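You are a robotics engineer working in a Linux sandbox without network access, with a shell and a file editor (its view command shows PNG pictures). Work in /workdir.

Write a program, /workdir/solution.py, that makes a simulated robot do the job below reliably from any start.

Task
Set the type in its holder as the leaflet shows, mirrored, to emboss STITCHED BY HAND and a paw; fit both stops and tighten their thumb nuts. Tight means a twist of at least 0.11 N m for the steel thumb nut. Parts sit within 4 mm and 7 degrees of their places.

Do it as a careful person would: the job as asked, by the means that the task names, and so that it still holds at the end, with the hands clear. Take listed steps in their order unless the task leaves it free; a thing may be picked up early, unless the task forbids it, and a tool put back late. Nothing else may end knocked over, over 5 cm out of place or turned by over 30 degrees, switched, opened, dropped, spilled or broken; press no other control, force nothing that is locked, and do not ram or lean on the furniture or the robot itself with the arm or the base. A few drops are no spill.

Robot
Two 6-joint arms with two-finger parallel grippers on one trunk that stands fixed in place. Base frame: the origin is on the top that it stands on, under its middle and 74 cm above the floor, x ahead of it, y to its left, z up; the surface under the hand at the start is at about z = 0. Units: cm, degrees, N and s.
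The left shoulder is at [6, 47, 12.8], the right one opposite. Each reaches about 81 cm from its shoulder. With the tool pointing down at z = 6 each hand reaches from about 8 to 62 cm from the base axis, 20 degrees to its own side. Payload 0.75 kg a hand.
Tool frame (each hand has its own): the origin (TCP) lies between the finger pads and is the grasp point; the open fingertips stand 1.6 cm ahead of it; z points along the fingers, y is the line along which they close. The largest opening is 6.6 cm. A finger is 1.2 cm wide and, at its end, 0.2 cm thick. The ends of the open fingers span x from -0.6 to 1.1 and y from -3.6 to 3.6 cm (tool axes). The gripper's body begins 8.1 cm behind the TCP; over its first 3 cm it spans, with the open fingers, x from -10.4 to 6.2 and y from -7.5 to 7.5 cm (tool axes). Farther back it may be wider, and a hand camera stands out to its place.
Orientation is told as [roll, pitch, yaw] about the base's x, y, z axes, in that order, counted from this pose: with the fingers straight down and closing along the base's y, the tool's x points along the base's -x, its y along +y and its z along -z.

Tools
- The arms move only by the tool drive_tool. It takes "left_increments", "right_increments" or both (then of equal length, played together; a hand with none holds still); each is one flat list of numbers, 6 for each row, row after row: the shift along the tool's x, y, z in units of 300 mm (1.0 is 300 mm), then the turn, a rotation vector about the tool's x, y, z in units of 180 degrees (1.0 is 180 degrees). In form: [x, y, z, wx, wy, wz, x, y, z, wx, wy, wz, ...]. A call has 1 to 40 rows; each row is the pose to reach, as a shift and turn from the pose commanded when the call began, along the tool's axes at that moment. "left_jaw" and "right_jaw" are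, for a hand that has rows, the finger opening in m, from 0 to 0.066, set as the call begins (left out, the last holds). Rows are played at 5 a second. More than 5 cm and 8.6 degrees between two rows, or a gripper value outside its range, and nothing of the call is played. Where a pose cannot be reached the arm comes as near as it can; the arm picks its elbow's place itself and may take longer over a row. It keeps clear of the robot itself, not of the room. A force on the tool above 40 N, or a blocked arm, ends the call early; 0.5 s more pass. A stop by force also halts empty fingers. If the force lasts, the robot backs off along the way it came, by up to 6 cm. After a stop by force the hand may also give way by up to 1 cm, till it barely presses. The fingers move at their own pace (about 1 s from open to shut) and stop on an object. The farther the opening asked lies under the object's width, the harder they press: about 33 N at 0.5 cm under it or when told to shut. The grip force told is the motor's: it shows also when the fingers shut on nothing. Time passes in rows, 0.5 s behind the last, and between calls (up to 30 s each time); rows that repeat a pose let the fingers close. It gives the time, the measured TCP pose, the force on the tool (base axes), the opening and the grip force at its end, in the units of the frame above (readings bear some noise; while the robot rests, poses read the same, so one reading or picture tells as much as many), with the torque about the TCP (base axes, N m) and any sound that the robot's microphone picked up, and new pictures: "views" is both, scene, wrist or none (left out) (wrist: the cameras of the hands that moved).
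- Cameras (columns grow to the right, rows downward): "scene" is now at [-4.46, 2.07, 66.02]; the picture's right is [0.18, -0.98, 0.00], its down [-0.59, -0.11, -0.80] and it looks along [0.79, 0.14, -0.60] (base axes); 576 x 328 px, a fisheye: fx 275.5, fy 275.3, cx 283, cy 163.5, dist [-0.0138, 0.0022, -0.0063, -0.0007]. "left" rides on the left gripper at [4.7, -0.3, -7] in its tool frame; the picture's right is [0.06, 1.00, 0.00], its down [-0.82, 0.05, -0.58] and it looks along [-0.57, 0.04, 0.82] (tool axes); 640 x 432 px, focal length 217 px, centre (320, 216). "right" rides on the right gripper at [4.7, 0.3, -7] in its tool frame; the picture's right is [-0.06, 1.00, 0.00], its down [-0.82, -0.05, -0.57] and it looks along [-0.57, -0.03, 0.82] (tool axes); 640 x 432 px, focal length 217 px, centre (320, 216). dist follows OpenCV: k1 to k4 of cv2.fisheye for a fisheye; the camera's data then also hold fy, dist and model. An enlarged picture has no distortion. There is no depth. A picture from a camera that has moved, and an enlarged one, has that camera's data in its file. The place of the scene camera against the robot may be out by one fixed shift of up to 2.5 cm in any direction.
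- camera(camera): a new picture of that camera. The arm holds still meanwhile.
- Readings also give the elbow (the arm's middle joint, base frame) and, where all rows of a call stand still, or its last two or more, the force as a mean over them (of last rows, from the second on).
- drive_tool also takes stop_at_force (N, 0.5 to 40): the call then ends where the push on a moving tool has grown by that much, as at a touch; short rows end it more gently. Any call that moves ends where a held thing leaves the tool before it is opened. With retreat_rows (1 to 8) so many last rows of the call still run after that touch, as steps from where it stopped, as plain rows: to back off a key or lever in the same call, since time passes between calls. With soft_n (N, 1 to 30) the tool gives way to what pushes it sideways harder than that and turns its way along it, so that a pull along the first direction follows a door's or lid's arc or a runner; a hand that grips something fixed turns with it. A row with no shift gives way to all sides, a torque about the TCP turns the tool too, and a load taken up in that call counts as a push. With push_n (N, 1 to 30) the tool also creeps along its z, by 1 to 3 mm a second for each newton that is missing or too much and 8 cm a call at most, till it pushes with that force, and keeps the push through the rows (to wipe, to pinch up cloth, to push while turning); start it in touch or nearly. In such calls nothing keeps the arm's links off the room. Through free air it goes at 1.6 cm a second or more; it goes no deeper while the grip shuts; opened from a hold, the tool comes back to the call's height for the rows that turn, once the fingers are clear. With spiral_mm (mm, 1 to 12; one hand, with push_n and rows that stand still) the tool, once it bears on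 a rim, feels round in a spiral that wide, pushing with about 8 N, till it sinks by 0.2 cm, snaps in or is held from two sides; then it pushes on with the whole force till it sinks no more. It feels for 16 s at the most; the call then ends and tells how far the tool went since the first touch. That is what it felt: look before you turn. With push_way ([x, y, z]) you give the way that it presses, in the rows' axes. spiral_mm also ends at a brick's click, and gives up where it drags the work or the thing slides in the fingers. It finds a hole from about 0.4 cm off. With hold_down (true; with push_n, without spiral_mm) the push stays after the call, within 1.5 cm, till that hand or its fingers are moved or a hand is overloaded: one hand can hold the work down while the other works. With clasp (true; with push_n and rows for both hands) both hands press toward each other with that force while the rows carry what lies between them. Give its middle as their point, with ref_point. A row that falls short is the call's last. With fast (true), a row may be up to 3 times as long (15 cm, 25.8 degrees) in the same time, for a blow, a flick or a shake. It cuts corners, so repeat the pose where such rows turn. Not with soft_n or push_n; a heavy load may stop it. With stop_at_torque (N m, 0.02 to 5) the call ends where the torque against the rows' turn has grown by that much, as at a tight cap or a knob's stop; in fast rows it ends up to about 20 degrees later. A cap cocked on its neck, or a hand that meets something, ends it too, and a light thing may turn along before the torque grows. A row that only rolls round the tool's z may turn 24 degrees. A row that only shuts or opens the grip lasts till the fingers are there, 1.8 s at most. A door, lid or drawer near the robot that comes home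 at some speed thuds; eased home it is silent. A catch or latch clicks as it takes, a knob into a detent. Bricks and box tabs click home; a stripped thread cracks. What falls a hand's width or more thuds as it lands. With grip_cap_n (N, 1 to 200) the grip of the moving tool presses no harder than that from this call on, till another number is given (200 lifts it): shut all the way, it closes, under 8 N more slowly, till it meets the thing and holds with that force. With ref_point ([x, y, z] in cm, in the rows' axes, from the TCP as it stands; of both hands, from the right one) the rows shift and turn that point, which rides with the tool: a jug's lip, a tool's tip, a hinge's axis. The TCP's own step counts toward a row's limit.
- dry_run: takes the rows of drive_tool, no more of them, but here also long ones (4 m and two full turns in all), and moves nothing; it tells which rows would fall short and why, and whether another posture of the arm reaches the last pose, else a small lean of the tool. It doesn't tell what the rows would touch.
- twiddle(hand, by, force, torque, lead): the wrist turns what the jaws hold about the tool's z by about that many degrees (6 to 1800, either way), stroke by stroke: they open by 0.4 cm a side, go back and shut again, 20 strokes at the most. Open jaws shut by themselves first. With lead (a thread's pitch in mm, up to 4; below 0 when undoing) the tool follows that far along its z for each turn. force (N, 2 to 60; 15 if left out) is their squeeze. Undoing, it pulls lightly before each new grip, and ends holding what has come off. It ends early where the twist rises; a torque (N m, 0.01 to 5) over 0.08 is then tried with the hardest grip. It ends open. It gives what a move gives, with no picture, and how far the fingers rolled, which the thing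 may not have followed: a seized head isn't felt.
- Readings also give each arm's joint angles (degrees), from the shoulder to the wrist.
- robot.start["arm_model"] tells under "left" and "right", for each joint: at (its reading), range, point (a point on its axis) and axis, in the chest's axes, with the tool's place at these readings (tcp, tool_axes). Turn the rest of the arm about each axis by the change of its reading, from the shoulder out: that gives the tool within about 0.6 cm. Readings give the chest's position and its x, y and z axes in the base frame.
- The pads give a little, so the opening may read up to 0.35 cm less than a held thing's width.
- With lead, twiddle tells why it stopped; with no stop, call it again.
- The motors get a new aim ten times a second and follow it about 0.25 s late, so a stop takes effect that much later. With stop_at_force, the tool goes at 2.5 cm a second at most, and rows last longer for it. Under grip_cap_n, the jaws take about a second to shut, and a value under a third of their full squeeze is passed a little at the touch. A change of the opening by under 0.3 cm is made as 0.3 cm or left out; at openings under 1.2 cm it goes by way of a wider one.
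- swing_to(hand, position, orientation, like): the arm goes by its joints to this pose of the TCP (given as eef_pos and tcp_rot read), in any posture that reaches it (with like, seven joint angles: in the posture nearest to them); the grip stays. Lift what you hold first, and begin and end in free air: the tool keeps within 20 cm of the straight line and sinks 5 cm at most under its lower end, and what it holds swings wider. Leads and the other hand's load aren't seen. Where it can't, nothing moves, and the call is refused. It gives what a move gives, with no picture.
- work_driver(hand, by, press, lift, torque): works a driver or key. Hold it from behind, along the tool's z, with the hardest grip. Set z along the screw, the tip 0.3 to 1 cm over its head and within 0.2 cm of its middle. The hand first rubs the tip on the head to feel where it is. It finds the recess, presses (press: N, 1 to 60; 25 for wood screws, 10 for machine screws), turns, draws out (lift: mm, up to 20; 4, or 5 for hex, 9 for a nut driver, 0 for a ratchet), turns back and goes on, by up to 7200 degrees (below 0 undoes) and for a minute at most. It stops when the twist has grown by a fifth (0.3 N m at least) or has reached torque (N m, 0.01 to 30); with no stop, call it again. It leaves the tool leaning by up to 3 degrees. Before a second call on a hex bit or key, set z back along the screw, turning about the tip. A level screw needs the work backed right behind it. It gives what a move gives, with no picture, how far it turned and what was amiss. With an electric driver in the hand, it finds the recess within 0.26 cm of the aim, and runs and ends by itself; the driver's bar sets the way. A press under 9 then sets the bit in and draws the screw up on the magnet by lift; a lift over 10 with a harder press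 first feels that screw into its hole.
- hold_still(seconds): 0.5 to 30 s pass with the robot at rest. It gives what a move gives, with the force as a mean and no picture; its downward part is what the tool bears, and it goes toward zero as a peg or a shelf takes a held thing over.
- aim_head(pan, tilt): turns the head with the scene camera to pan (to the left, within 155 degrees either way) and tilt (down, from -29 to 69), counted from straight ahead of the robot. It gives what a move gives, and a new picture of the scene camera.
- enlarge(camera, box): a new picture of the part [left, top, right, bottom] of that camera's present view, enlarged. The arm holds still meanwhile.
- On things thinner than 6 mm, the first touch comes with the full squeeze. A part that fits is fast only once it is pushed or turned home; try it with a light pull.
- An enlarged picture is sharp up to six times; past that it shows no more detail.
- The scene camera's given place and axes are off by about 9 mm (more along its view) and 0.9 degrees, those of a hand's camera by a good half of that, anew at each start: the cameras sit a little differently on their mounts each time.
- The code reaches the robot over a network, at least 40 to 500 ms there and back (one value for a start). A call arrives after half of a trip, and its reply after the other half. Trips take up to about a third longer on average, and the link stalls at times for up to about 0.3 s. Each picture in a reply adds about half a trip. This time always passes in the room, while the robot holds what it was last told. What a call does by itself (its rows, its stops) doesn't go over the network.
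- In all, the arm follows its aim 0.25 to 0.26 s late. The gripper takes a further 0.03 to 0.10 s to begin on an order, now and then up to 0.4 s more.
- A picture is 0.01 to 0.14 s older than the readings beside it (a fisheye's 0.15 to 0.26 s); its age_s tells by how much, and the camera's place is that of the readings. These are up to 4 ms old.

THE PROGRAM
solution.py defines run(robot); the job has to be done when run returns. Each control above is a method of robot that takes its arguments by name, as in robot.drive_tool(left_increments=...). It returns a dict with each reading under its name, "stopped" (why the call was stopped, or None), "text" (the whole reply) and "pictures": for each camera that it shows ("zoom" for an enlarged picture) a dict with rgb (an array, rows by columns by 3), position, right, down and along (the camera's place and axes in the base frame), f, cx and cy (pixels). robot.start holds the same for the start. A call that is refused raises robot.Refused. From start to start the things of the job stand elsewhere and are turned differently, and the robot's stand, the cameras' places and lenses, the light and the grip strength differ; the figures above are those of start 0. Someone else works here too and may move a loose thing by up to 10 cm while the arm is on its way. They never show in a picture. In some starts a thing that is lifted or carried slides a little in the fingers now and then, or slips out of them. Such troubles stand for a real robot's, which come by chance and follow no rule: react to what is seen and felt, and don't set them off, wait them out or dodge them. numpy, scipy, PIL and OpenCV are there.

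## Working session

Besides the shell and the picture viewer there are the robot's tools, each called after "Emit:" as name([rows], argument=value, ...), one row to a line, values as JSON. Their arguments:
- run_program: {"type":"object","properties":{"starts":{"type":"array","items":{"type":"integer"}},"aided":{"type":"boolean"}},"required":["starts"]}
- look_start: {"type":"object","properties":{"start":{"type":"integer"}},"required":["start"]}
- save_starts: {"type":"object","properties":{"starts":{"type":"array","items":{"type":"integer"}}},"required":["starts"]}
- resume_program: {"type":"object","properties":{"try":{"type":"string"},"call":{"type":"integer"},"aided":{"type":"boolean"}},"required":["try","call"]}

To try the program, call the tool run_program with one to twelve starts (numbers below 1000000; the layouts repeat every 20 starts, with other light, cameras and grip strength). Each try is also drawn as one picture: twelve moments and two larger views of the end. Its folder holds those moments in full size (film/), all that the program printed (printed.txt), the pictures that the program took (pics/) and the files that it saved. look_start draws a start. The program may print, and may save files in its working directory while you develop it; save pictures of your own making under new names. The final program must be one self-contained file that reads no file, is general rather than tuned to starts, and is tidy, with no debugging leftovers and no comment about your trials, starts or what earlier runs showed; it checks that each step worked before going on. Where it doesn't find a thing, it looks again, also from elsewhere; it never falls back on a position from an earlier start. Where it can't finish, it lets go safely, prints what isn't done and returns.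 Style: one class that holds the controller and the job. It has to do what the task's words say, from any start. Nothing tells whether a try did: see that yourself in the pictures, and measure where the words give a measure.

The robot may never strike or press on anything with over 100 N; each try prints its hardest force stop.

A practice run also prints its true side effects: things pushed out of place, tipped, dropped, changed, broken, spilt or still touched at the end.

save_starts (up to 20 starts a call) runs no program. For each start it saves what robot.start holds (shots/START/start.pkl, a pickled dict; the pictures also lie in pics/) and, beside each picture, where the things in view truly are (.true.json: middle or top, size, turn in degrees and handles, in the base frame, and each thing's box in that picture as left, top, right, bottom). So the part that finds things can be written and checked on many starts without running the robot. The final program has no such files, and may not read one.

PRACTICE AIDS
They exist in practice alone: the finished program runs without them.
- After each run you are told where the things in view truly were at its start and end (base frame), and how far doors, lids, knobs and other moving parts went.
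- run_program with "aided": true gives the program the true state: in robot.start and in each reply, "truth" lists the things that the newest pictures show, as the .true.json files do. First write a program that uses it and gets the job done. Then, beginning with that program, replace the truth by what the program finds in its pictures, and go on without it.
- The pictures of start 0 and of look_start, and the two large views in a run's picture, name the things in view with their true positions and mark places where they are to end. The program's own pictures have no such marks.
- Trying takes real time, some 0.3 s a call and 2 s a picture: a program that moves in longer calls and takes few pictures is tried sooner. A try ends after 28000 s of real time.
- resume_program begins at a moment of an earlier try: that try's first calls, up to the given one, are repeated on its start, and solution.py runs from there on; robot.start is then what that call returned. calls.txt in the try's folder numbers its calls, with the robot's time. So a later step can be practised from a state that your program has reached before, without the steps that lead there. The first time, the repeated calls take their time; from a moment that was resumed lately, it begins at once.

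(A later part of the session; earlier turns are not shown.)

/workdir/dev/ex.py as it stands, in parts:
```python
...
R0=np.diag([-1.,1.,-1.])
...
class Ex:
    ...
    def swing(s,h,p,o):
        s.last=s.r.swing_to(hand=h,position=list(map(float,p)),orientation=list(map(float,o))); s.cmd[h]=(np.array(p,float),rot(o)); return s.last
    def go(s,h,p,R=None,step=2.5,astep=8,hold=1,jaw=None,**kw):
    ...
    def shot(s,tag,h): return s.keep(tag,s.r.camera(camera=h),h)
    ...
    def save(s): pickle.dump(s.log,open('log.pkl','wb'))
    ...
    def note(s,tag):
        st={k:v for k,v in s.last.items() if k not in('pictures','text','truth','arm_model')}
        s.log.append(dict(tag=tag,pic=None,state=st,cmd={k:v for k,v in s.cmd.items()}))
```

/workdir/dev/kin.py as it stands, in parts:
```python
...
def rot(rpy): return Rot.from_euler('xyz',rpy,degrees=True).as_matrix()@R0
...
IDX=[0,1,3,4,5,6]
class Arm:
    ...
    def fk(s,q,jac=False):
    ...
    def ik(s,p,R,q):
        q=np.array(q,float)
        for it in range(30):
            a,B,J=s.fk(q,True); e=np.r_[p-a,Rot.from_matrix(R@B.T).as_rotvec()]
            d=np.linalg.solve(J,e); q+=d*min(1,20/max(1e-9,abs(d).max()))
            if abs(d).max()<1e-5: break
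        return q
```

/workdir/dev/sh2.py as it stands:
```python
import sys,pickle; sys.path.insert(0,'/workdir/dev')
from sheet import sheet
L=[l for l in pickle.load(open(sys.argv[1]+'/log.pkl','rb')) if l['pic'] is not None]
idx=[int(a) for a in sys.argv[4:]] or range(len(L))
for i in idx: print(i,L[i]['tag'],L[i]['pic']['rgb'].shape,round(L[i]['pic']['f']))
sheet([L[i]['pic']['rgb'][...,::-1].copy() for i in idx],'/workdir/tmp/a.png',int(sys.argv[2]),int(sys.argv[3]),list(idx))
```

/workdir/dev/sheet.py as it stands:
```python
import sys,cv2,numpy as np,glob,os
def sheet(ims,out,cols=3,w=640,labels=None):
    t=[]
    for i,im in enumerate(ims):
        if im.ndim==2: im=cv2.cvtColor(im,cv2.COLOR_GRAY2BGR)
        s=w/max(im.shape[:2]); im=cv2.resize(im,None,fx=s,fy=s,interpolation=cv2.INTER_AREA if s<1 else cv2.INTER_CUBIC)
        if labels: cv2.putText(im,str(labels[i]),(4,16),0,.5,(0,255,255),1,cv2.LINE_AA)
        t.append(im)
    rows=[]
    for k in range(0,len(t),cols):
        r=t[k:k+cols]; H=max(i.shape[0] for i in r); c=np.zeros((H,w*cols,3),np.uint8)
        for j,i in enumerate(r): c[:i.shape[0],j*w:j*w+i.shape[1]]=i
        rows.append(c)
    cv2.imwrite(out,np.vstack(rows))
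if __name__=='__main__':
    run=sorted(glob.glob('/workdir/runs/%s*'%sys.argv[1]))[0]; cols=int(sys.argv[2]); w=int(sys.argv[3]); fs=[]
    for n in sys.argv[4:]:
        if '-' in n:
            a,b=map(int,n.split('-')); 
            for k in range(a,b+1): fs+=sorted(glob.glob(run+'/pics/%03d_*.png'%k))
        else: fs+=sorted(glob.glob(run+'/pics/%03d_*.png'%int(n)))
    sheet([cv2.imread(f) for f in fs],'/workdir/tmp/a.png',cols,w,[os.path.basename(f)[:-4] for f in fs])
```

View /workdir/tmp/a.png

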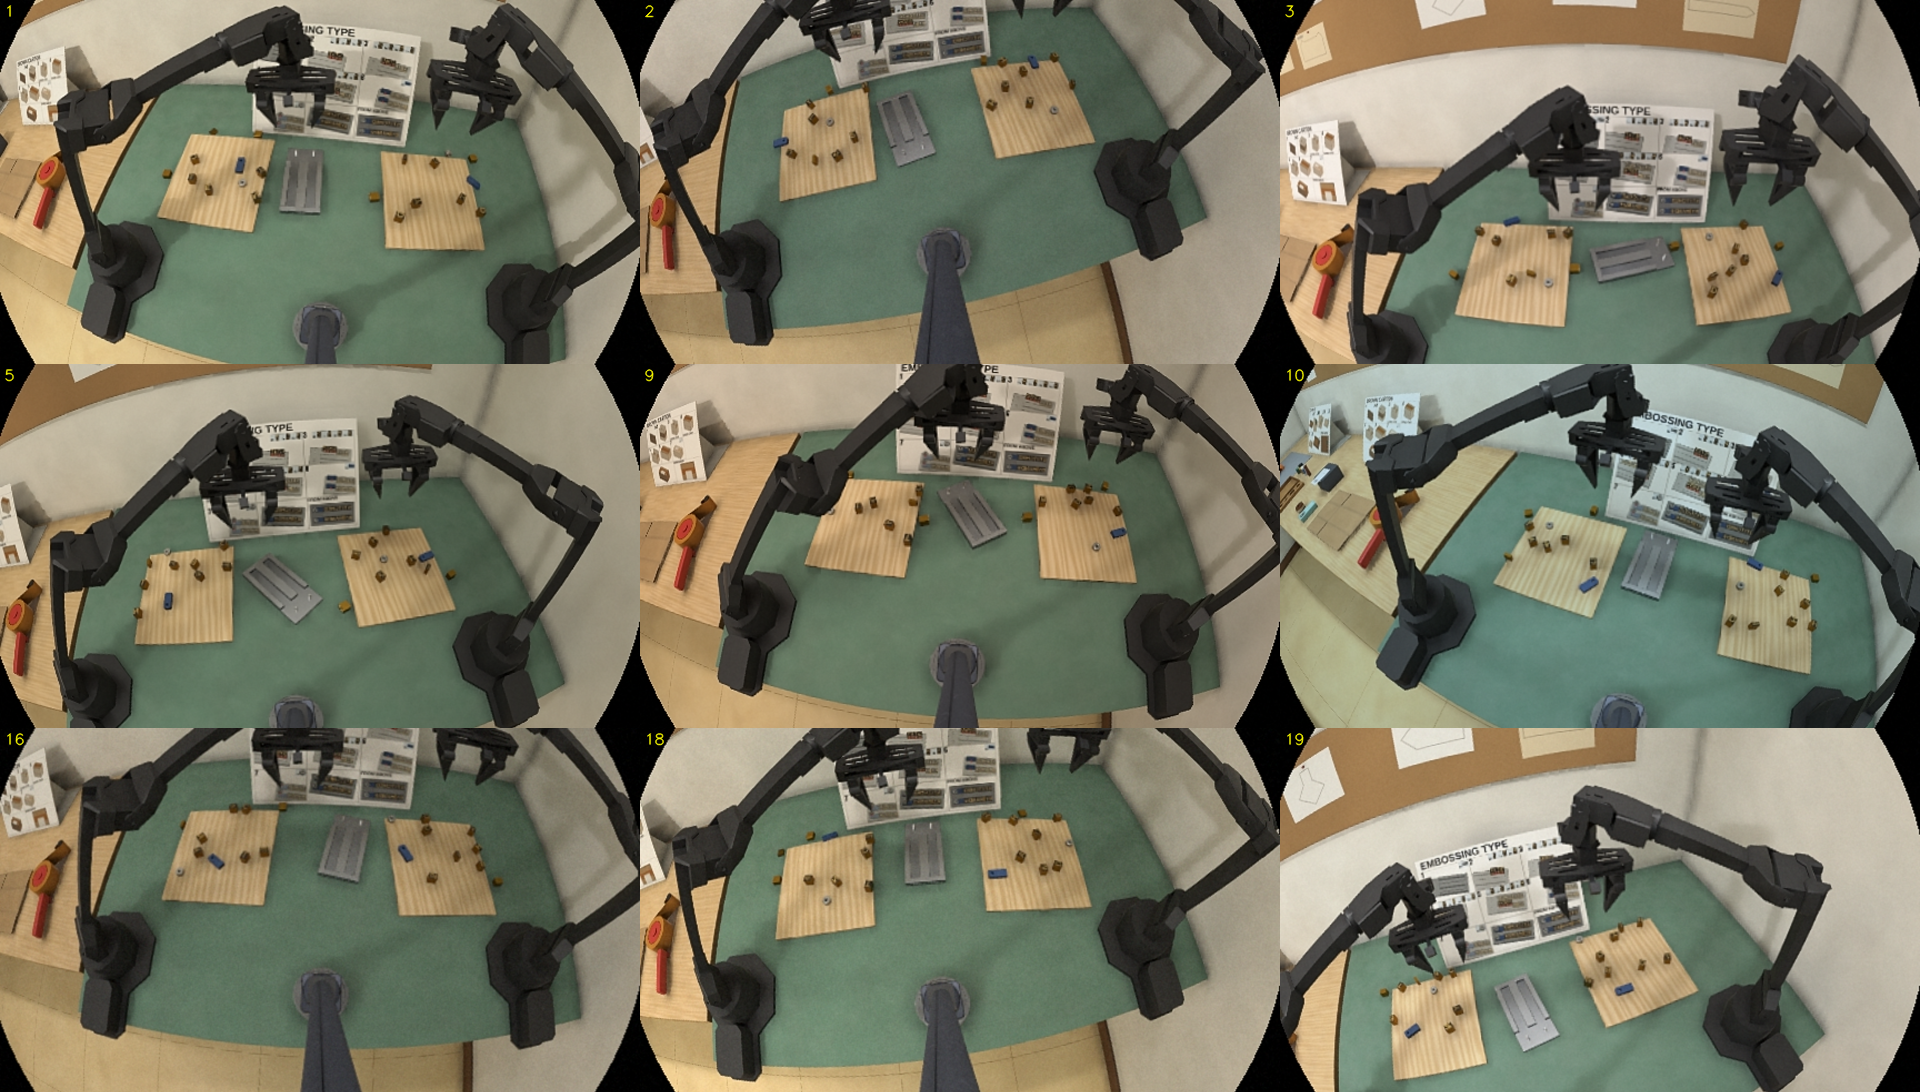

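```bash
cd /workdir; cat > solution.py <<'E'
import sys; sys.path.insert(0,'/workdir/dev')
from ex import *
from kin import Arm, IDX
def run(robot):
    e=Ex(robot); M=robot.start['arm_model']; t0=time.time()
    pickle.dump(M,open('arm.pkl','wb'))
    e.swing('left',[25,35,25],[0,0,0]); h='right'
    e.swing(h,[25,-15,25],[0,0,0])
    for P,o in (([25,-15,25],[0,-30,0]),([25,0,25],[0,-30,0]),([25,-15,12],[0,-20,0]),([25,0,12],[0,-20,0]),([25,-30,18],[0,-20,30])):
        e.go(h,P,o,jaw=6.6); e.shot('leaf',h)
    A=Arm(M[h]); e.go(h,[22,0,14],[0,0,0]); q0=A.ik(np.array([22,0,14.]),R0,np.array(e.last[h+'_joint angles'])[IDX])
    d=np.array([1,-.6,1,0,-.6,1.])
    for name,size,step,hold,extra in (('one',1.5,5,0,0),('hold',1.5,5,3,0),('fine',1.5,.2,0,0),('finehold',1.5,.2,3,0),('extra',1.5,5,0,1),('small',.5,5,0,0),('tiny',.15,5,0,0)):
        e.go(h,*A.fk(q0-3*d),step=4); q=q0.copy(); e.go(h,*A.fk(q))
        for k in range(14):
            q=q+size*d; e.go(h,*A.fk(q),step=step,hold=hold)
            if extra: e.note((name+'0',k)); e.go(h,*A.fk(q),hold=0)
            e.note((name,k))
    e.go(h,[25,-15,20],[0,0,0])
    print(time.time()-t0)
    e.save()
E
```

```text
(no output)
```

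Emit:
run_program(starts=[16,3], aided=true)

```text
start 16: the program ran to its end; ended at 186 s after 140 calls; force stops 0; side effects: none; picture: runs/009_start16/film.png
truly, at the start (base frame, cm): type holder middle [35.0, -5.3, 1.4], turned 167.0 degrees; letter s block middle [26.2, -24.8, 2.0], turned 169.0 degrees; letter t block middle [47.1, 10.8, 0.8], turned 86.0 degrees; letter i block middle [32.9, -32.7, 2.0], turned 94.0 degrees; letter t block middle [30.2, 17.9, 2.0], turned -111.0 degrees; letter c block middle [45.3, 20.0, 2.0], turned 67.0 degrees; letter h block middle [26.9, -43.9, 1.0], turned 2.0 degrees; letter e block middle [31.7, 13.6, 2.0], turned 4.0 degrees; letter d block middle [44.2, -26.2, 2.0], turned -167.0 degrees; letter b block middle [30.7, -39.0, 2.0], turned -82.0 degrees; letter y block middle [31.8, 29.9, 2.0], turned 16.0 degrees; space block middle [41.6, 37.3, 0.9], turned -94.0 degrees; letter h block middle [35.9, -39.4, 2.0], turned -56.0 degrees; letter a block middle [41.7, -39.3, 2.0], turned 60.0 degrees; letter n block middle [36.1, 30.0, 2.0], turned 43.0 degrees; letter d block middle [40.2, -25.8, 2.0], turned 24.0 degrees
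truly, at the end (base frame, cm): type holder middle [35.0, -5.3, 1.4], turned 167.0 degrees; letter s block middle [26.2, -24.8, 2.0], turned 169.0 degrees; letter t block middle [47.1, 10.8, 0.8], turned 86.0 degrees; letter i block middle [32.9, -32.7, 2.0], turned 94.0 degrees; letter t block middle [30.2, 17.9, 2.0], turned -111.0 degrees; letter c block middle [45.3, 20.0, 2.0], turned 67.0 degrees; letter h block middle [26.9, -43.9, 1.0], turned 2.0 degrees; letter e block middle [31.7, 13.6, 2.0], turned 4.0 degrees; letter d block middle [44.2, -26.2, 2.0], turned -167.0 degrees; letter b block middle [30.7, -39.0, 2.0], turned -82.0 degrees; letter y block middle [31.8, 29.9, 2.0], turned 16.0 degrees; space block middle [41.6, 37.3, 0.9], turned -94.0 degrees; letter h block middle [35.9, -39.4, 2.0], turned -56.0 degrees; letter a block middle [41.7, -39.3, 2.0], turned 60.0 degrees; letter n block middle [36.1, 30.0, 2.0], turned 43.0 degrees; letter d block middle [40.2, -25.8, 2.0], turned 24.0 degrees
90.67281866073608

start 3: the program ran to its end; ended at 209 s after 140 calls; force stops 0; side effects: none; picture: runs/009_start3/film.png
truly, at the start (base frame, cm): type holder middle [36.6, -7.7, 1.4], turned 105.0 degrees; letter s block middle [45.7, -39.1, 2.0], turned -74.0 degrees; letter t block middle [42.5, 12.1, 2.0], turned -166.0 degrees; letter i block middle [30.2, -26.2, 2.0], turned 21.0 degrees; letter t block middle [33.4, 5.7, 0.8], turned -79.0 degrees; letter c block middle [39.5, 25.8, 2.0], turned 73.0 degrees; letter h block middle [39.8, -18.3, 1.0], turned 11.0 degrees; letter e block middle [28.9, 34.8, 1.0], turned -23.0 degrees; letter d block middle [26.1, -25.4, 2.0], turned 60.0 degrees; letter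 b block middle [37.9, -34.3, 2.0], turned -115.0 degrees; letter y block middle [42.1, 31.1, 2.0], turned -16.0 degrees; space block middle [30.9, 15.5, 1.7], turned -16.0 degrees; letter h block middle [38.5, -48.7, 1.0], turned -169.0 degrees; letter a block middle [34.3, -35.9, 2.0], turned -96.0 degrees; letter n block middle [28.6, 19.7, 2.0], turned 72.0 degrees; letter d block middle [31.5, -31.3, 2.0], turned -139.0 degrees
truly, at the end (base frame, cm): type holder middle [36.6, -7.7, 1.4], turned 105.0 degrees; letter s block middle [45.7, -39.1, 2.0], turned -74.0 degrees; letter t block middle [42.5, 12.1, 2.0], turned -166.0 degrees; letter i block middle [30.2, -26.2, 2.0], turned 21.0 degrees; letter t block middle [33.4, 5.7, 0.8], turned -79.0 degrees; letter c block middle [39.5, 25.8, 2.0], turned 73.0 degrees; letter h block middle [39.8, -18.3, 1.0], turned 11.0 degrees; letter e block middle [28.9, 34.8, 1.0], turned -23.0 degrees; letter d block middle [26.1, -25.4, 2.0], turned 60.0 degrees; letter b block middle [37.9, -34.3, 2.0], turned -115.0 degrees; letter y block middle [42.1, 31.1, 2.0], turned -16.0 degrees; space block middle [30.9, 15.5, 1.7], turned -16.0 degrees; letter h block middle [38.5, -48.7, 1.0], turned -169.0 degrees; letter a block middle [34.3, -35.9, 2.0], turned -96.0 degrees; letter n block middle [28.6, 19.7, 2.0], turned 72.0 degrees; letter d block middle [31.5, -31.3, 2.0], turned -139.0 degrees
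100.14091300964355
```

```bash
cd /workdir; ls -l --time-style=full-iso runs/009_start*/log.pkl runs/009_start*/arm.pkl; cat > dev/band4.py <<'E'
import sys,pickle; sys.path.insert(0,'dev')
from kin import *
np.set_printoptions(precision=2,suppress=True,linewidth=200)
for s in (16,3):
    L=pickle.load(open(f'runs/009_start{s}/log.pkl','rb')); M=pickle.load(open(f'runs/009_start{s}/arm.pkl','rb')); h='right'; A=Arm(M[h]); G={}
    for l in L:
        if l['pic'] is not None: continue
        st=l['state']; qj=np.array(st[h+'_joint angles'])[IDX]; q=A.ik(np.array(st[h+'_eef_pos']),rot(st[h+'_tcp_rot']),qj); qc=A.ik(*l['cmd'][h],q)
        G.setdefault(l['tag'][0],[]).append(np.r_[q-qc,np.array(st[h+'_eef_pos'])-l['cmd'][h][0],st['clock']])
    for k,v in G.items():
        v=np.array(v); t=np.arange(len(v)); r=v-np.c_[t,t*0+1]@np.polyfit(t,v,1)
        print(s,k.ljust(9),'mean',v.mean(0)[:6],'sd',r.std(0)[:9],'dt %.2f'%np.diff(v[:,9]).mean())
    print(np.array(G['one'])[:,0]); print(np.array(G['fine'])[:,0])
E
python3 dev/band4.py; python3 dev/sh2.py runs/009_start16 3 640
```

```text
-rw-r--r-- 1 agent agent    1720 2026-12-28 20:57:41.250290747 +0000 runs/009_start16/arm.pkl
-rw-r--r-- 1 agent agent 4311211 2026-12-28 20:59:11.925312041 +0000 runs/009_start16/log.pkl
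-rw-r--r-- 1 agent agent    1720 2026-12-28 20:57:41.297167364 +0000 runs/009_start3/arm.pkl
-rw-r--r-- 1 agent agent 4311211 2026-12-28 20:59:21.441312389 +0000 runs/009_start3/log.pkl
16 one       mean [-0.14  2.69 -0.29 -0.04  0.4  -0.09] sd [0.08 0.13 0.21 0.11 0.18 0.1  0.07 0.05 0.04] dt 0.85
16 hold      mean [-0.29  2.67 -0.25 -0.03  0.37 -0.27] sd [0.09 0.15 0.28 0.07 0.24 0.1  0.07 0.06 0.04] dt 1.42
16 fine      mean [-0.26  2.82 -0.52  0.03  0.53 -0.31] sd [0.07 0.11 0.21 0.04 0.17 0.16 0.05 0.04 0.04] dt 2.02
16 finehold  mean [-0.27  2.87 -0.61  0.09  0.56 -0.32] sd [0.06 0.14 0.2  0.04 0.15 0.15 0.05 0.04 0.05] dt 2.62
16 extra0    mean [-0.39  3.04 -0.76  0.03  0.58 -0.46] sd [0.07 0.13 0.2  0.05 0.12 0.1  0.07 0.06 0.05] dt 1.65
16 extra     mean [-0.37  2.99 -0.68  0.04  0.54 -0.44] sd [0.07 0.13 0.19 0.04 0.1  0.09 0.06 0.06 0.04] dt 1.65
16 small     mean [-0.34  3.23 -1.02  0.11  0.77 -0.37] sd [0.05 0.14 0.2  0.03 0.17 0.07 0.04 0.04 0.05] dt 0.84
16 tiny      mean [-0.21  2.9  -0.91  0.05  0.66 -0.53] sd [0.06 0.08 0.14 0.02 0.15 0.07 0.05 0.03 0.11] dt 0.83
[-0.21 -0.26 -0.15 -0.05 -0.01 -0.21 -0.18 -0.22 -0.28 -0.1   0.01 -0.16 -0.12 -0.06]
[-0.12 -0.18 -0.2  -0.17 -0.35 -0.25 -0.3  -0.28 -0.13 -0.21 -0.43 -0.32 -0.31 -0.39]
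3 one       mean [-0.24  2.65 -0.32  0.    0.44 -0.27] sd [0.1  0.15 0.17 0.07 0.13 0.2  0.07 0.05 0.05] dt 0.99
3 hold      mean [-0.19  2.56 -0.1   0.02  0.24 -0.35] sd [0.06 0.18 0.29 0.06 0.22 0.11 0.04 0.07 0.04] dt 1.59
3 fine      mean [-0.22  2.76 -0.49  0.04  0.51 -0.38] sd [0.07 0.13 0.23 0.05 0.2  0.1  0.05 0.05 0.04] dt 2.18
3 finehold  mean [-0.23  2.8  -0.56  0.03  0.53 -0.48] sd [0.08 0.12 0.2  0.05 0.2  0.11 0.06 0.04 0.05] dt 2.78
3 extra0    mean [-0.32  2.85 -0.72  0.06  0.67 -0.56] sd [0.07 0.09 0.21 0.06 0.16 0.16 0.06 0.05 0.06] dt 2.00
3 extra     mean [-0.28  2.79 -0.62  0.05  0.61 -0.53] sd [0.09 0.11 0.24 0.06 0.19 0.17 0.06 0.05 0.05] dt 1.99
3 small     mean [-0.19  2.95 -0.87  0.02  0.78 -0.42] sd [0.03 0.12 0.22 0.06 0.21 0.04 0.02 0.03 0.11] dt 0.99
3 tiny      mean [-0.27  3.07 -1.17  0.07  0.88 -0.33] sd [0.04 0.06 0.2  0.03 0.21 0.05 0.03 0.02 0.14] dt 1.00
[-0.05 -0.21 -0.19 -0.18 -0.19 -0.33 -0.27 -0.24 -0.14 -0.5  -0.41 -0.1  -0.34 -0.28]
[-0.13 -0.23 -0.14 -0.07 -0.24 -0.32 -0.22 -0.18 -0.2  -0.22 -0.38 -0.27 -0.24 -0.22]
0 leaf (432, 640, 3) 217
1 leaf (432, 640, 3) 217
2 leaf (432, 640, 3) 217
3 leaf (432, 640, 3) 217
4 leaf (432, 640, 3) 217
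```

View /workdir/tmp/a.png

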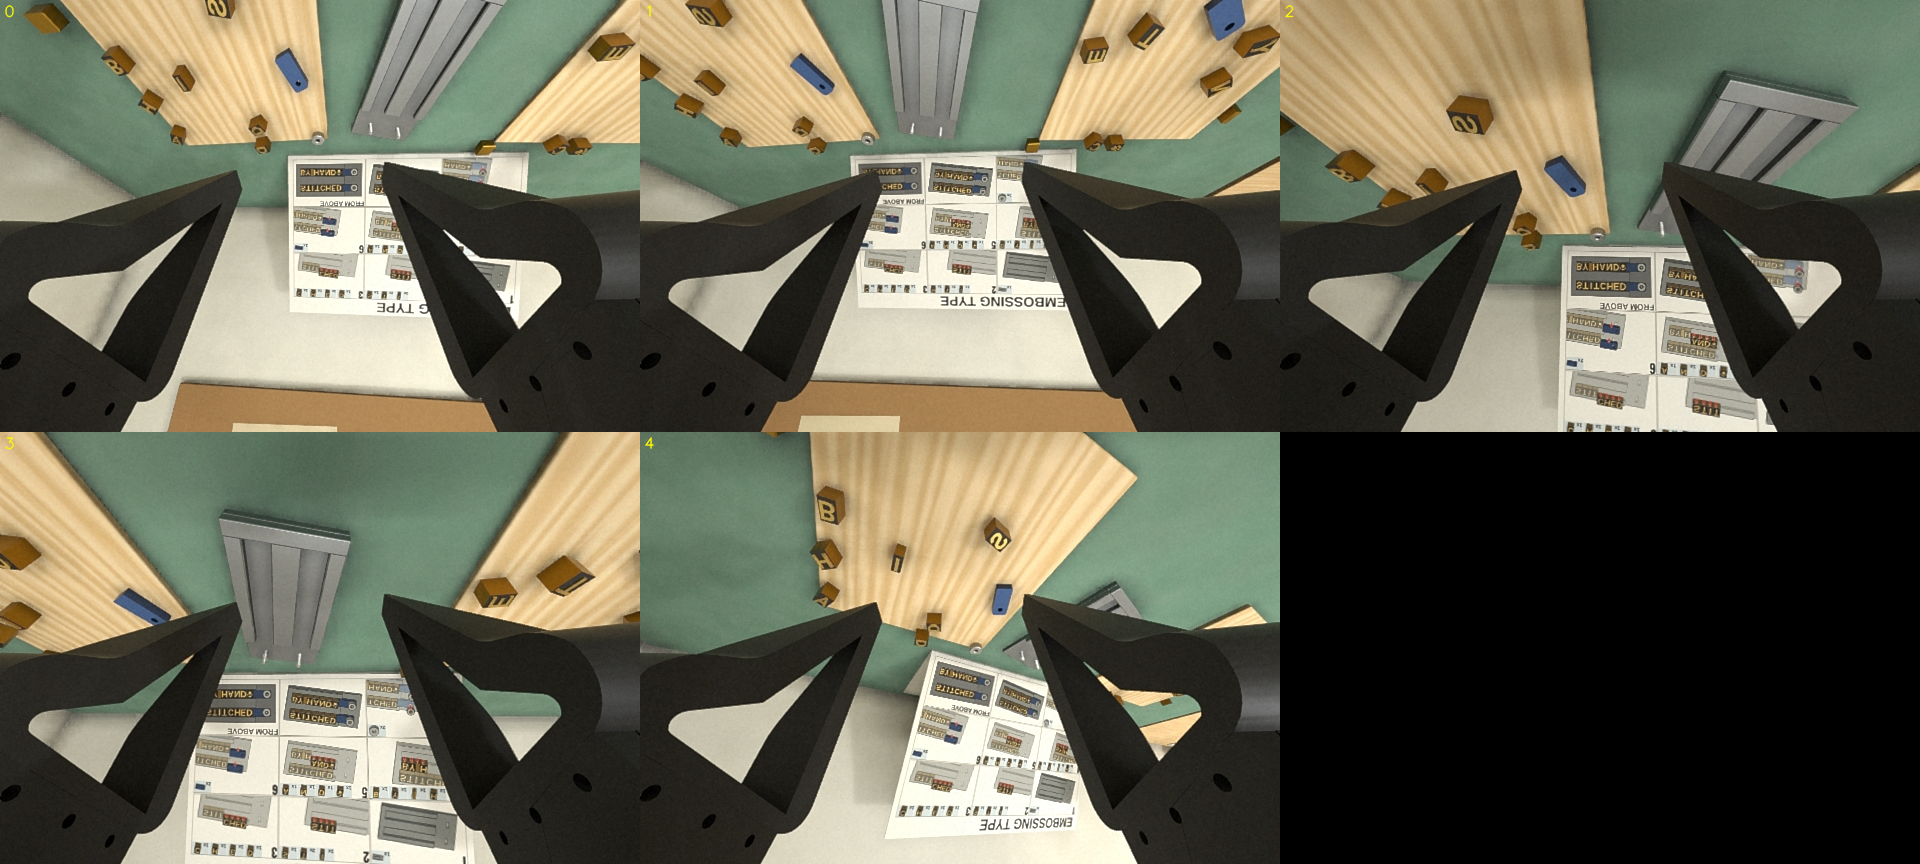

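```bash
cd /workdir
python3 - <<'E'
import sys,pickle,cv2,numpy as np; sys.path.insert(0,'dev')
from sheet import sheet
L=[l for l in pickle.load(open('runs/008_start4/log.pkl','rb')) if l['pic'] is not None]
C={25:(255,220,130),27:(260,235,130),4:(280,265,130),15:(260,240,130),19:(330,150,130),21:(330,180,130),22:(256,212,110),24:(270,230,110),18:(260,230,140),23:(285,205,110),12:(230,300,130),6:(300,245,130)}
ims=[]
for i,(x,y,r) in C.items():
    im=L[i]['pic']['rgb'][max(0,y-r):y+r,x-r:x+r,::-1]; ims.append(((im/255.)**.75*255).astype(np.uint8))
sheet(ims,'tmp/a.png',4,490,list(C))
E
```

```text
(no output)
```

View /workdir/tmp/a.png

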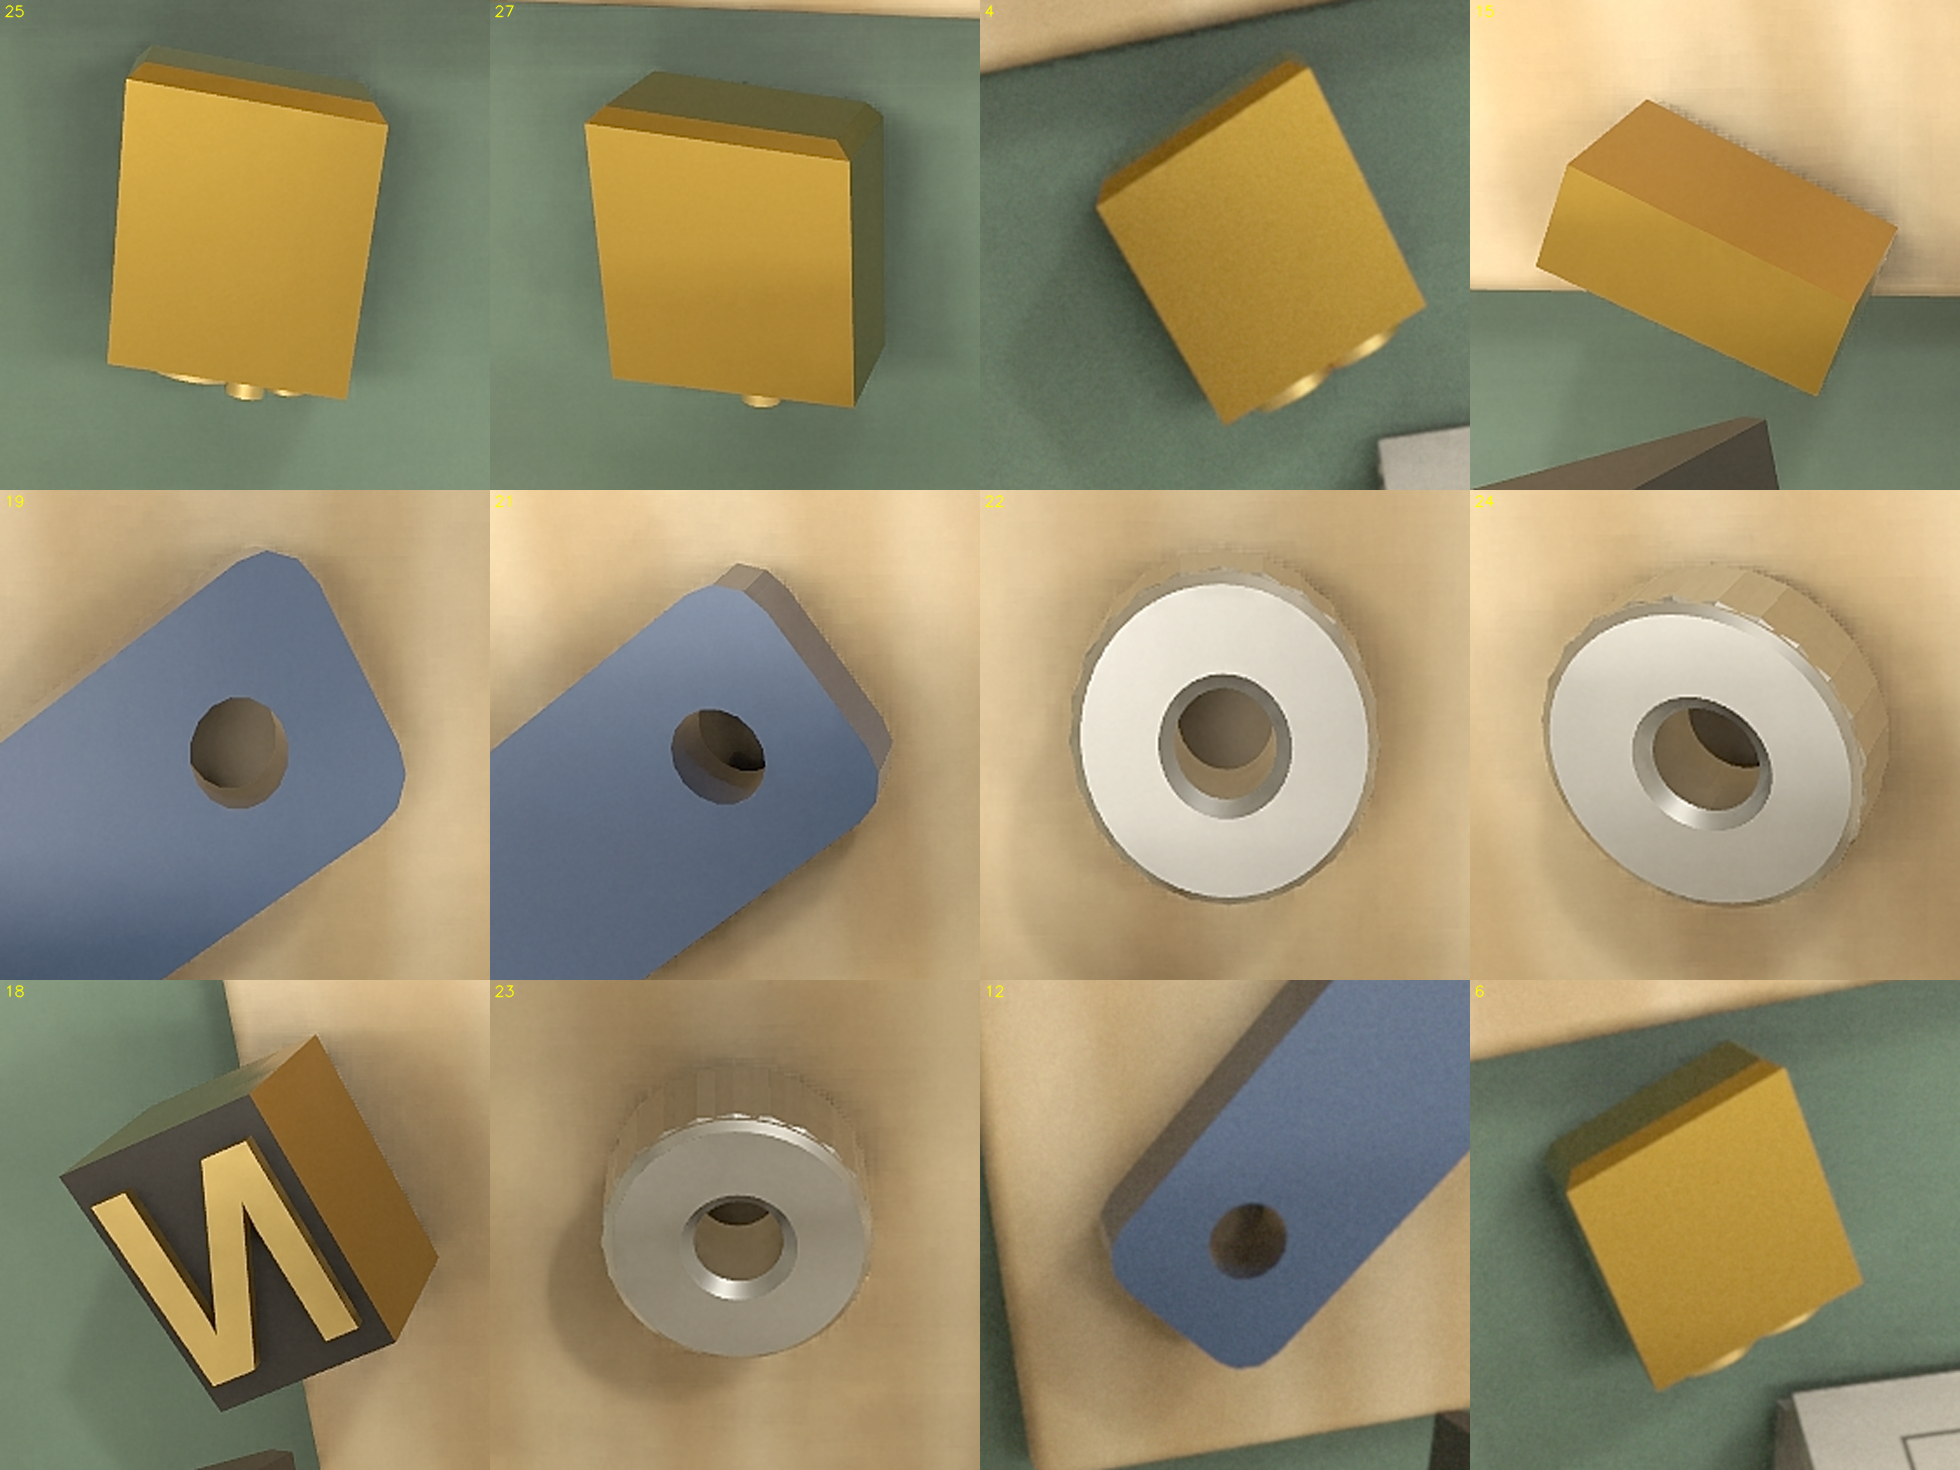

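```bash
mkdir -p /workdir/src; cd /workdir; cat > src/a_geom.py <<'E'


# ---------------------------------------------------------------- rigid motions

def pose(rot=None, at=(0, 0, 0)):
    m = np.eye(4)
    if rot is not None:
        m[:3, :3] = rot
    m[:3, 3] = at
    return m


def shift(x=0., y=0., z=0.):
    return pose(at=(x, y, z))


def twist(v):
    """The pose given by a shift and a rotation vector in radians."""
    return pose(cv2.Rodrigues(np.array(v[3:], float))[0], v[:3])


def untwist(m):
    return np.r_[m[:3, 3], Rotation.from_matrix(m[:3, :3]).as_rotvec()]


def turn(axis, degrees):
    return twist(np.eye(6)[3 + 'xyz'.index(axis)] * np.radians(degrees))


def inverse(m):
    return pose(m[:3, :3].T, -m[:3, :3].T @ m[:3, 3])


def carry(m, points):
    return np.asarray(points) @ m[:3, :3].T + m[:3, 3]


def heading(m):
    return np.degrees(np.arctan2(m[1, 0] - m[0, 1], m[0, 0] + m[1, 1]))


def spread(xy, z, tilt, yaw):
    """Covariance of a pose, from deviations in cm and degrees."""
    return np.diag(np.r_[xy, xy, z, np.radians([tilt, tilt, yaw])] ** 2)


def box(xs, ys, zs):
    return [(x, y, z) for x in xs for y in ys for z in zs]


def ring(x, y, z, radius, count=24):
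    angles = np.arange(count) * 2 * np.pi / count
    return [(x + radius * np.cos(a), y + radius * np.sin(a), z) for a in angles]


DOWN = turn('y', 180)


# ---------------------------------------------------------------- edge models

def model(bodies, outlines=()):
    """Convex bodies, and closed lines on level faces, as short edges with their two faces."""
    edges, hulls = [], []
    for corners in bodies:
        hull = ConvexHull(corners)
        planes = hull.equations
        hulls.append(np.unique(planes.round(6), axis=0))
        for i, (triangle, others) in enumerate(zip(hull.simplices, hull.neighbors)):
            for k, j in enumerate(others):
                if j > i and planes[i, :3] @ planes[j, :3] < .9999:
                    sharp = planes[i, :3] @ planes[j, :3] < .87
                    edges.append((*hull.points[np.delete(triangle, k)], planes[[i, j]], sharp))
    for line, up in outlines:
        line = np.array(line, float)
        faces = np.array([[0, 0, up, -up * line[0, 2]]] * 2)
        edges += [(a, b, faces, True) for a, b in zip(line, np.roll(line, -1, 0))]
    pieces = []
    for a, b, faces, sharp in edges:
        n = int(np.ceil(np.linalg.norm(b - a) / .8))
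        pieces += [(a + (b - a) * k / n, (b - a) / n, faces, sharp) for k in range(n)]
    start, run, faces, sharp = map(np.array, zip(*pieces))
    return Record(start=start, run=run, faces=faces, sharp=sharp, hulls=hulls,
                  corners=np.vstack(bodies))


def project(view, points):
    """Pixels of points given in the camera's frame."""
    return points[..., :2] / points[..., 2:] * view.f + view.centre


def hidden(points, eye, hulls):
    """Which points have one of the convex bodies between them and the eye."""
    covered = np.zeros(len(points), bool)
    for planes in hulls:
        near = points @ planes[:, :3].T + planes[:, 3] + .004
        far = planes[:, :3] @ eye + planes[:, 3] + .004
        cut = near / np.where(near == far, 1e-9, near - far)
        enter = np.where((near > 0) & (far <= 0), cut, 0).max(1)
        leave = np.where((near <= 0) & (far > 0), cut, 1).min(1)
        covered |= (enter < leave) & ~((near > 0) & (far > 0)).any(1)
    return covered


def visible_edges(view, shape, where, covers=(), step=10):
    """Points along the edges in sight: place in the model, pixel, direction, length in pixels."""
    seen = inverse(view.camera) @ where
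    eye = inverse(seen)[:3, 3]
    front = shape.faces[..., :3] @ eye + shape.faces[..., 3] > 0
    ends = carry(seen, [shape.start, shape.start + shape.run])
    use = (front.any(1) != front.all(1)) | (front.all(1) & shape.sharp)
    use &= ends[..., 2].min(0) > 1.5
    a, b = project(view, ends[:, use])
    length = np.linalg.norm(b - a, axis=1) + 1e-9
    count = np.clip(np.round(length / step), 1, 30).astype(int)
    edge = np.repeat(np.arange(len(count)), count)
    part = (np.arange(len(edge)) - (np.cumsum(count) - count)[edge] + .5) / count[edge]
    points = shape.start[use][edge] + part[:, None] * shape.run[use][edge]
    pixels = project(view, carry(seen, points))
    keep = ((pixels > 3) & (pixels < np.array(view.rgb.shape[1::-1]) - 3)).all(1)
    keep[keep] = ~hidden(points[keep], eye, shape.hulls)
    for other, place in covers:
        into = inverse(place) @ where
        keep[keep] = ~hidden(carry(into, points[keep]), carry(into, eye), other.hulls)
    edge = edge[keep]
    return points[keep], pixels[keep], ((b - a) / length[:, None])[edge], (length / count)[edge]


def edge_peaks(view, pixels, along, length, reach, blur):
    """The five strongest steps in colour across each edge point: offsets and strengths."""
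    if blur not in view.blurred:
        view.blurred[blur] = cv2.GaussianBlur(np.log(view.rgb + np.float32(25)), (0, 0), blur)
    across = along[:, ::-1] * [-1, 1]
    grid = (pixels[:, None, None] - .5
            + np.arange(-reach - 1, reach + 2)[:, None, None] * across[:, None, None]
            + np.linspace(-.35, .35, 3)[:, None] * (along * length[:, None])[:, None, None])
    grid = grid.reshape(len(pixels), -1, 2).astype(np.float32)
    tone = cv2.remap(view.blurred[blur], grid, None, cv2.INTER_LINEAR, None, cv2.BORDER_REPLICATE)
    tone = tone.reshape(len(pixels), -1, 3, 3).mean(2)
    slope = (tone[:, 2:] - tone[:, :-2]) / 2
    slope = np.sqrt(slope.mean(2) ** 2 + 3 * slope.var(2)) * blur
    a, b, c = slope[:, :-2], slope[:, 1:-1], slope[:, 2:]
    peak = np.where((b > a) & (b >= c), b, 0)
    best = np.argsort(-peak, 1)[:, :5]
    a, b, c, peak = (np.take_along_axis(v, best, 1) for v in (a, b, c, peak))
    offset = best + 1 - reach + np.clip((a - c) / (2 * (a - 2 * b + c) - 1e-9), -.5, .5)
    return offset, peak ** 2 / (peak ** 2 + .02 ** 2), across


def fit(view, shape, guess, prior, covers=(), reach=.4, tries=24):
    """Lay a model's edges on those of a picture, searching `reach` cm round the guess."""
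    stiffness = np.linalg.inv(prior)
    where, found = guess, Record(pose=guess, cover=0., support=0., cov=prior, count=0)
    random, widest = np.random.default_rng(0), None
    for stage in range(3):
        points, pixels, along, length = visible_edges(view, shape, where, covers)
        if len(points) < 8:
            break
        seen = inverse(view.camera) @ where
        local = carry(seen, points)
        widest = widest or np.clip(reach * view.f / np.median(local[:, 2]), 5, 70)
        window = int(widest * (4 / widest) ** (stage / 2) + .5)
        sharpness = max(1., window / 7)
        offset, strength, across = edge_peaks(
            view, pixels, along, length, window, max(1, int(sharpness / 2)))
        pull = np.c_[across, -(across * local[:, :2]).sum(1) / local[:, 2]]
        pull = (pull * view.f / local[:, 2:]) @ seen[:3, :3]
        pull = np.c_[pull, np.cross(points, pull)]
        share = np.minimum(length / 10, 1) / 3
        moved = untwist(inverse(guess) @ where)
        scatter = np.linalg.inv(stiffness + pull.T @ pull / len(pull) / (window / 2.5) ** 2)
        moves = random.normal(size=(tries // (1 + 2 * stage) + 1, 6)) @ np.linalg.cholesky(scatter).T
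        moves[0] = 0
        outer = (pull[:, :, None] * pull[:, None]).reshape(-1, 36)
        for sigma in [*np.geomspace(max(window / 3, sharpness), sharpness, 7), sharpness]:
            miss = offset - (moves @ pull.T)[..., None]
            match = strength * np.exp(-miss ** 2 / (2 * sigma ** 2))
            total = match.sum(2)
            weight = share * total / (total + .3) / sigma ** 2
            normal = (weight @ outer).reshape(-1, 6, 6) + stiffness
            drive = (weight * (match * miss).sum(2) / (total + 1e-9)) @ pull
            moves += np.linalg.solve(normal, (drive - (moves + moved) @ stiffness)[..., None])[..., 0]
        match = match.max(2)
        strain = (((moves + moved) @ stiffness) * (moves + moved)).sum(1)
        k = np.argmax(np.log1p(match / .3) @ share - strain / 2)
        where = where @ twist(moves[k])
        found = Record(pose=where, cover=match[k] @ share / share.sum(), support=match[k] @ share,
                       cov=np.linalg.inv(normal[k]), count=len(points))
    return found


def rectify(view, plane, half, scale):
    """The picture as it falls on a pose's x-y plane, `half` cm each way, `scale` pixels a cm."""
    seen = inverse(view.camera) @ plane
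    size = np.round(2 * scale * np.array(half)).astype(int)
    lens = np.array([[view.f, 0, view.centre[0] - .5], [0, view.f, view.centre[1] - .5], [0, 0, 1]])
    grid = np.array([[1, 0, (1 - size[0]) / 2], [0, 1, (1 - size[1]) / 2], [0, 0, scale]])
    fine = int(np.clip(view.f / seen[2, 3] / scale + .5, 1, 5))
    finer = np.array([[1, 0, (1 - fine) / 2], [0, 1, (1 - fine) / 2], [0, 0, fine]])
    flat = cv2.warpPerspective(view.rgb, lens @ seen[:3, [0, 1, 3]] @ grid @ finer,
                               tuple(size * fine), flags=cv2.INTER_LINEAR | cv2.WARP_INVERSE_MAP)
    return cv2.resize(flat, tuple(size), interpolation=cv2.INTER_AREA)


def on_plane(view, pixels, height):
    """Where the rays through these pixels meet a level plane."""
    pixels = np.atleast_2d(pixels)
    rays = np.c_[(pixels - view.centre) / view.f, np.ones(len(pixels))] @ view.camera[:3, :3].T
    eye = view.camera[:3, 3]
    return eye + rays * (height - eye[2]) / np.minimum(rays[:, 2:], -1e-3)
E
cat > dev/core.py <<'E'
import numpy as np, cv2, pickle, sys
from types import SimpleNamespace as Record
from scipy.spatial import ConvexHull
from scipy.spatial.transform import Rotation
from scipy.optimize import least_squares
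sys.path.insert(0,'/workdir/dev')
from sheet import sheet
np.set_printoptions(precision=2,suppress=True,linewidth=200)
exec(open('/workdir/src/a_geom.py').read())
def mkview(p):
    return Record(rgb=p['rgb'],f=p['f'],centre=np.array([p['cx'],p['cy']]),blurred={},camera=pose(Rotation.from_matrix(np.c_[p['right'],p['down'],p['along']]).as_matrix(),p['position']))
def draw(view,shape,where,covers=(),im=None,col=(0,0,255),z=1):
    if im is None: im=cv2.resize(view.rgb[...,::-1],None,fx=z,fy=z,interpolation=cv2.INTER_CUBIC)
    for u in visible_edges(view,shape,where,covers,5/z)[1]: cv2.circle(im,tuple(((u*z-.5)*16).astype(int).tolist()),8,col,-1,cv2.LINE_AA,4)
    return im
E
cat > dev/blk.py <<'E'
from core import *
import time
W=dict(s=1.5,t=1.5,i=1.0,c=1.6,h=1.6,e=1.4,d=1.6,b=1.4,y=1.5,a=1.6,n=1.6,p=1.6)
def block(w,h=2.15,c=.1,cz=.15): return model([box((-w/2,w/2),(-1,1),(cz,h))+box((c-w/2,w/2-c),(c-1,1-c),(0,))])
ims=[];out=[]
for s,idx in ((4,(0,1,7,8,9,16,17,18)),(2,(3,4,5,6,7,8,9,10,11,12,13,17,18,19,20,24,25,26,27))):
    L=[l for l in pickle.load(open(f'../runs/008_start{s}/log.pkl','rb')) if l['pic'] is not None]
    for i in idx:
        n,c,yaw,tilt,h,k=L[i]['tag']; ch='p' if n[0]=='p' else n[7]; v=mkview(L[i]['pic']); g=shift(c[0],c[1],.8)@turn('z',yaw)
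        # centre the guess on the brass pixels nearest to it
        r=v.rgb.astype(float); m=((r[...,2]<.42*r[...,0])&(r[...,0]>60)|(r.max(2)<85)&(r[...,1]<r[...,0]+3)).astype(np.uint8); m=cv2.morphologyEx(m,cv2.MORPH_CLOSE,np.ones((25,25))); m=cv2.morphologyEx(m,cv2.MORPH_OPEN,np.ones((25,25)))
        nn,lab,st,ce=cv2.connectedComponentsWithStats(m); P=on_plane(v,ce[1:],2.3); j=np.linalg.norm(P[:,:2]-c[:2],axis=1).argmin(); 
        if np.linalg.norm(P[j,:2]-c[:2])<2.2: g[:2,3]=P[j,:2]
        t0=time.time(); B=block(W[ch]); best=max((fit(v,B,shift(z=dz)@g,spread(.4,.5,2.5,4),reach=.5,tries=60) for dz in(-1.2,-.6,0,.6,1.2)),key=lambda f:f.support)
        f=fit(v,B,best.pose,spread(.4,.5,3,4),reach=.15)
        print(s,i,ch,'%.2f'%f.cover,f.pose[:3,3],'%.1f'%(heading(f.pose)-yaw),f.pose[:2,2]*57,'%.2f'%(time.time()-t0))
        out.append((ch,v,f.pose,s,i)); u=project(v,carry(inverse(v.camera)@f.pose,[0,0,1.5])).astype(int); im=draw(v,B,f.pose); ims.append(np.pad(im,((150,150),(150,150),(0,0)))[u[1]:u[1]+300,u[0]:u[0]+300])
pickle.dump(out,open('../tmp/blk.pkl','wb'))
sheet(ims,'../tmp/a.png',7,280,range(len(ims)))
E
cd dev; python3 blk.py
```

```text
4 0 s 0.91 [ 28.27 -30.08   0.32] 3.4 [-0.98  1.56] 0.07
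4 1 h 0.90 [ 38.52 -36.86   0.34] 3.9 [-0.9   2.66] 0.06
4 7 h 0.49 [ 29.26 -41.46   2.16] 3.9 [-0.11  1.45] 0.06
4 8 h 0.90 [ 29.82 -41.19   0.43] 4.2 [-0.14  0.71] 0.06
4 9 h 0.91 [ 29.53 -41.43   0.32] 3.9 [-0.1   1.75] 0.06
4 16 n 0.91 [30.32 12.1   0.76] 4.4 [2.45 2.07] 0.07
4 17 n 0.95 [30.24 12.44  0.57] 4.4 [2.91 1.96] 0.06
4 18 n 0.95 [30.54 12.17  0.83] 4.5 [2.56 1.77] 0.07
2 3 i 0.92 [ 33.49 -40.77   0.75] 0.2 [-1.29  0.66] 0.05
2 4 h 0.98 [ 30.96 -17.63   0.66] 0.5 [-1.25 -0.6 ] 0.06
2 5 h 0.95 [ 30.9  -17.6    0.74] 0.5 [-0.1  -0.05] 0.06
2 6 h 0.37 [ 32.   -16.39  -0.57] 0.7 [ 2.45 -2.07] 0.06
2 7 d 0.93 [ 43.64 -39.85   0.71] 1.0 [-1.51 -0.17] 0.06
2 8 b 0.98 [ 39.89 -29.     0.7 ] 0.2 [-1.64 -0.04] 0.06
2 9 h 0.91 [ 44.03 -24.65   0.71] 0.2 [-0.45  0.84] 0.06
2 10 h 0.95 [ 44.01 -24.57   0.74] 0.4 [0.05 0.39] 0.06
2 11 h 0.93 [ 44.01 -24.67   0.71] 0.4 [-0.23  0.77] 0.06
2 12 a 0.98 [ 29.75 -26.93   0.7 ] 0.2 [-0.2   0.17] 0.06
2 13 d 0.97 [ 35.87 -22.64   0.69] 0.2 [-1.53  0.05] 0.06
2 17 t 0.98 [38.56 25.52  2.33] 3.3 [1.23 0.42] 0.07
2 18 c 0.98 [29.97 31.41  2.29] 3.3 [-0.3   1.63] 0.07
2 19 e 0.73 [30.12 14.78  2.48] 2.8 [-1.33  0.25] 0.06
2 20 y 0.95 [43.82 26.53  2.29] 3.3 [1.2  2.04] 0.07
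2 24 n 0.95 [44.21 11.02  2.43] 1.9 [1.93 2.05] 0.06
2 25 n 0.95 [44.26 11.13  2.37] 2.2 [2.15 1.96] 0.06
2 26 n 0.41 [45.94  9.67 -1.14] 2.6 [ 0.63 -0.77] 0.07
2 27 p 0.98 [25.83 19.06  2.48] 2.8 [0.97 1.47] 0.07
```

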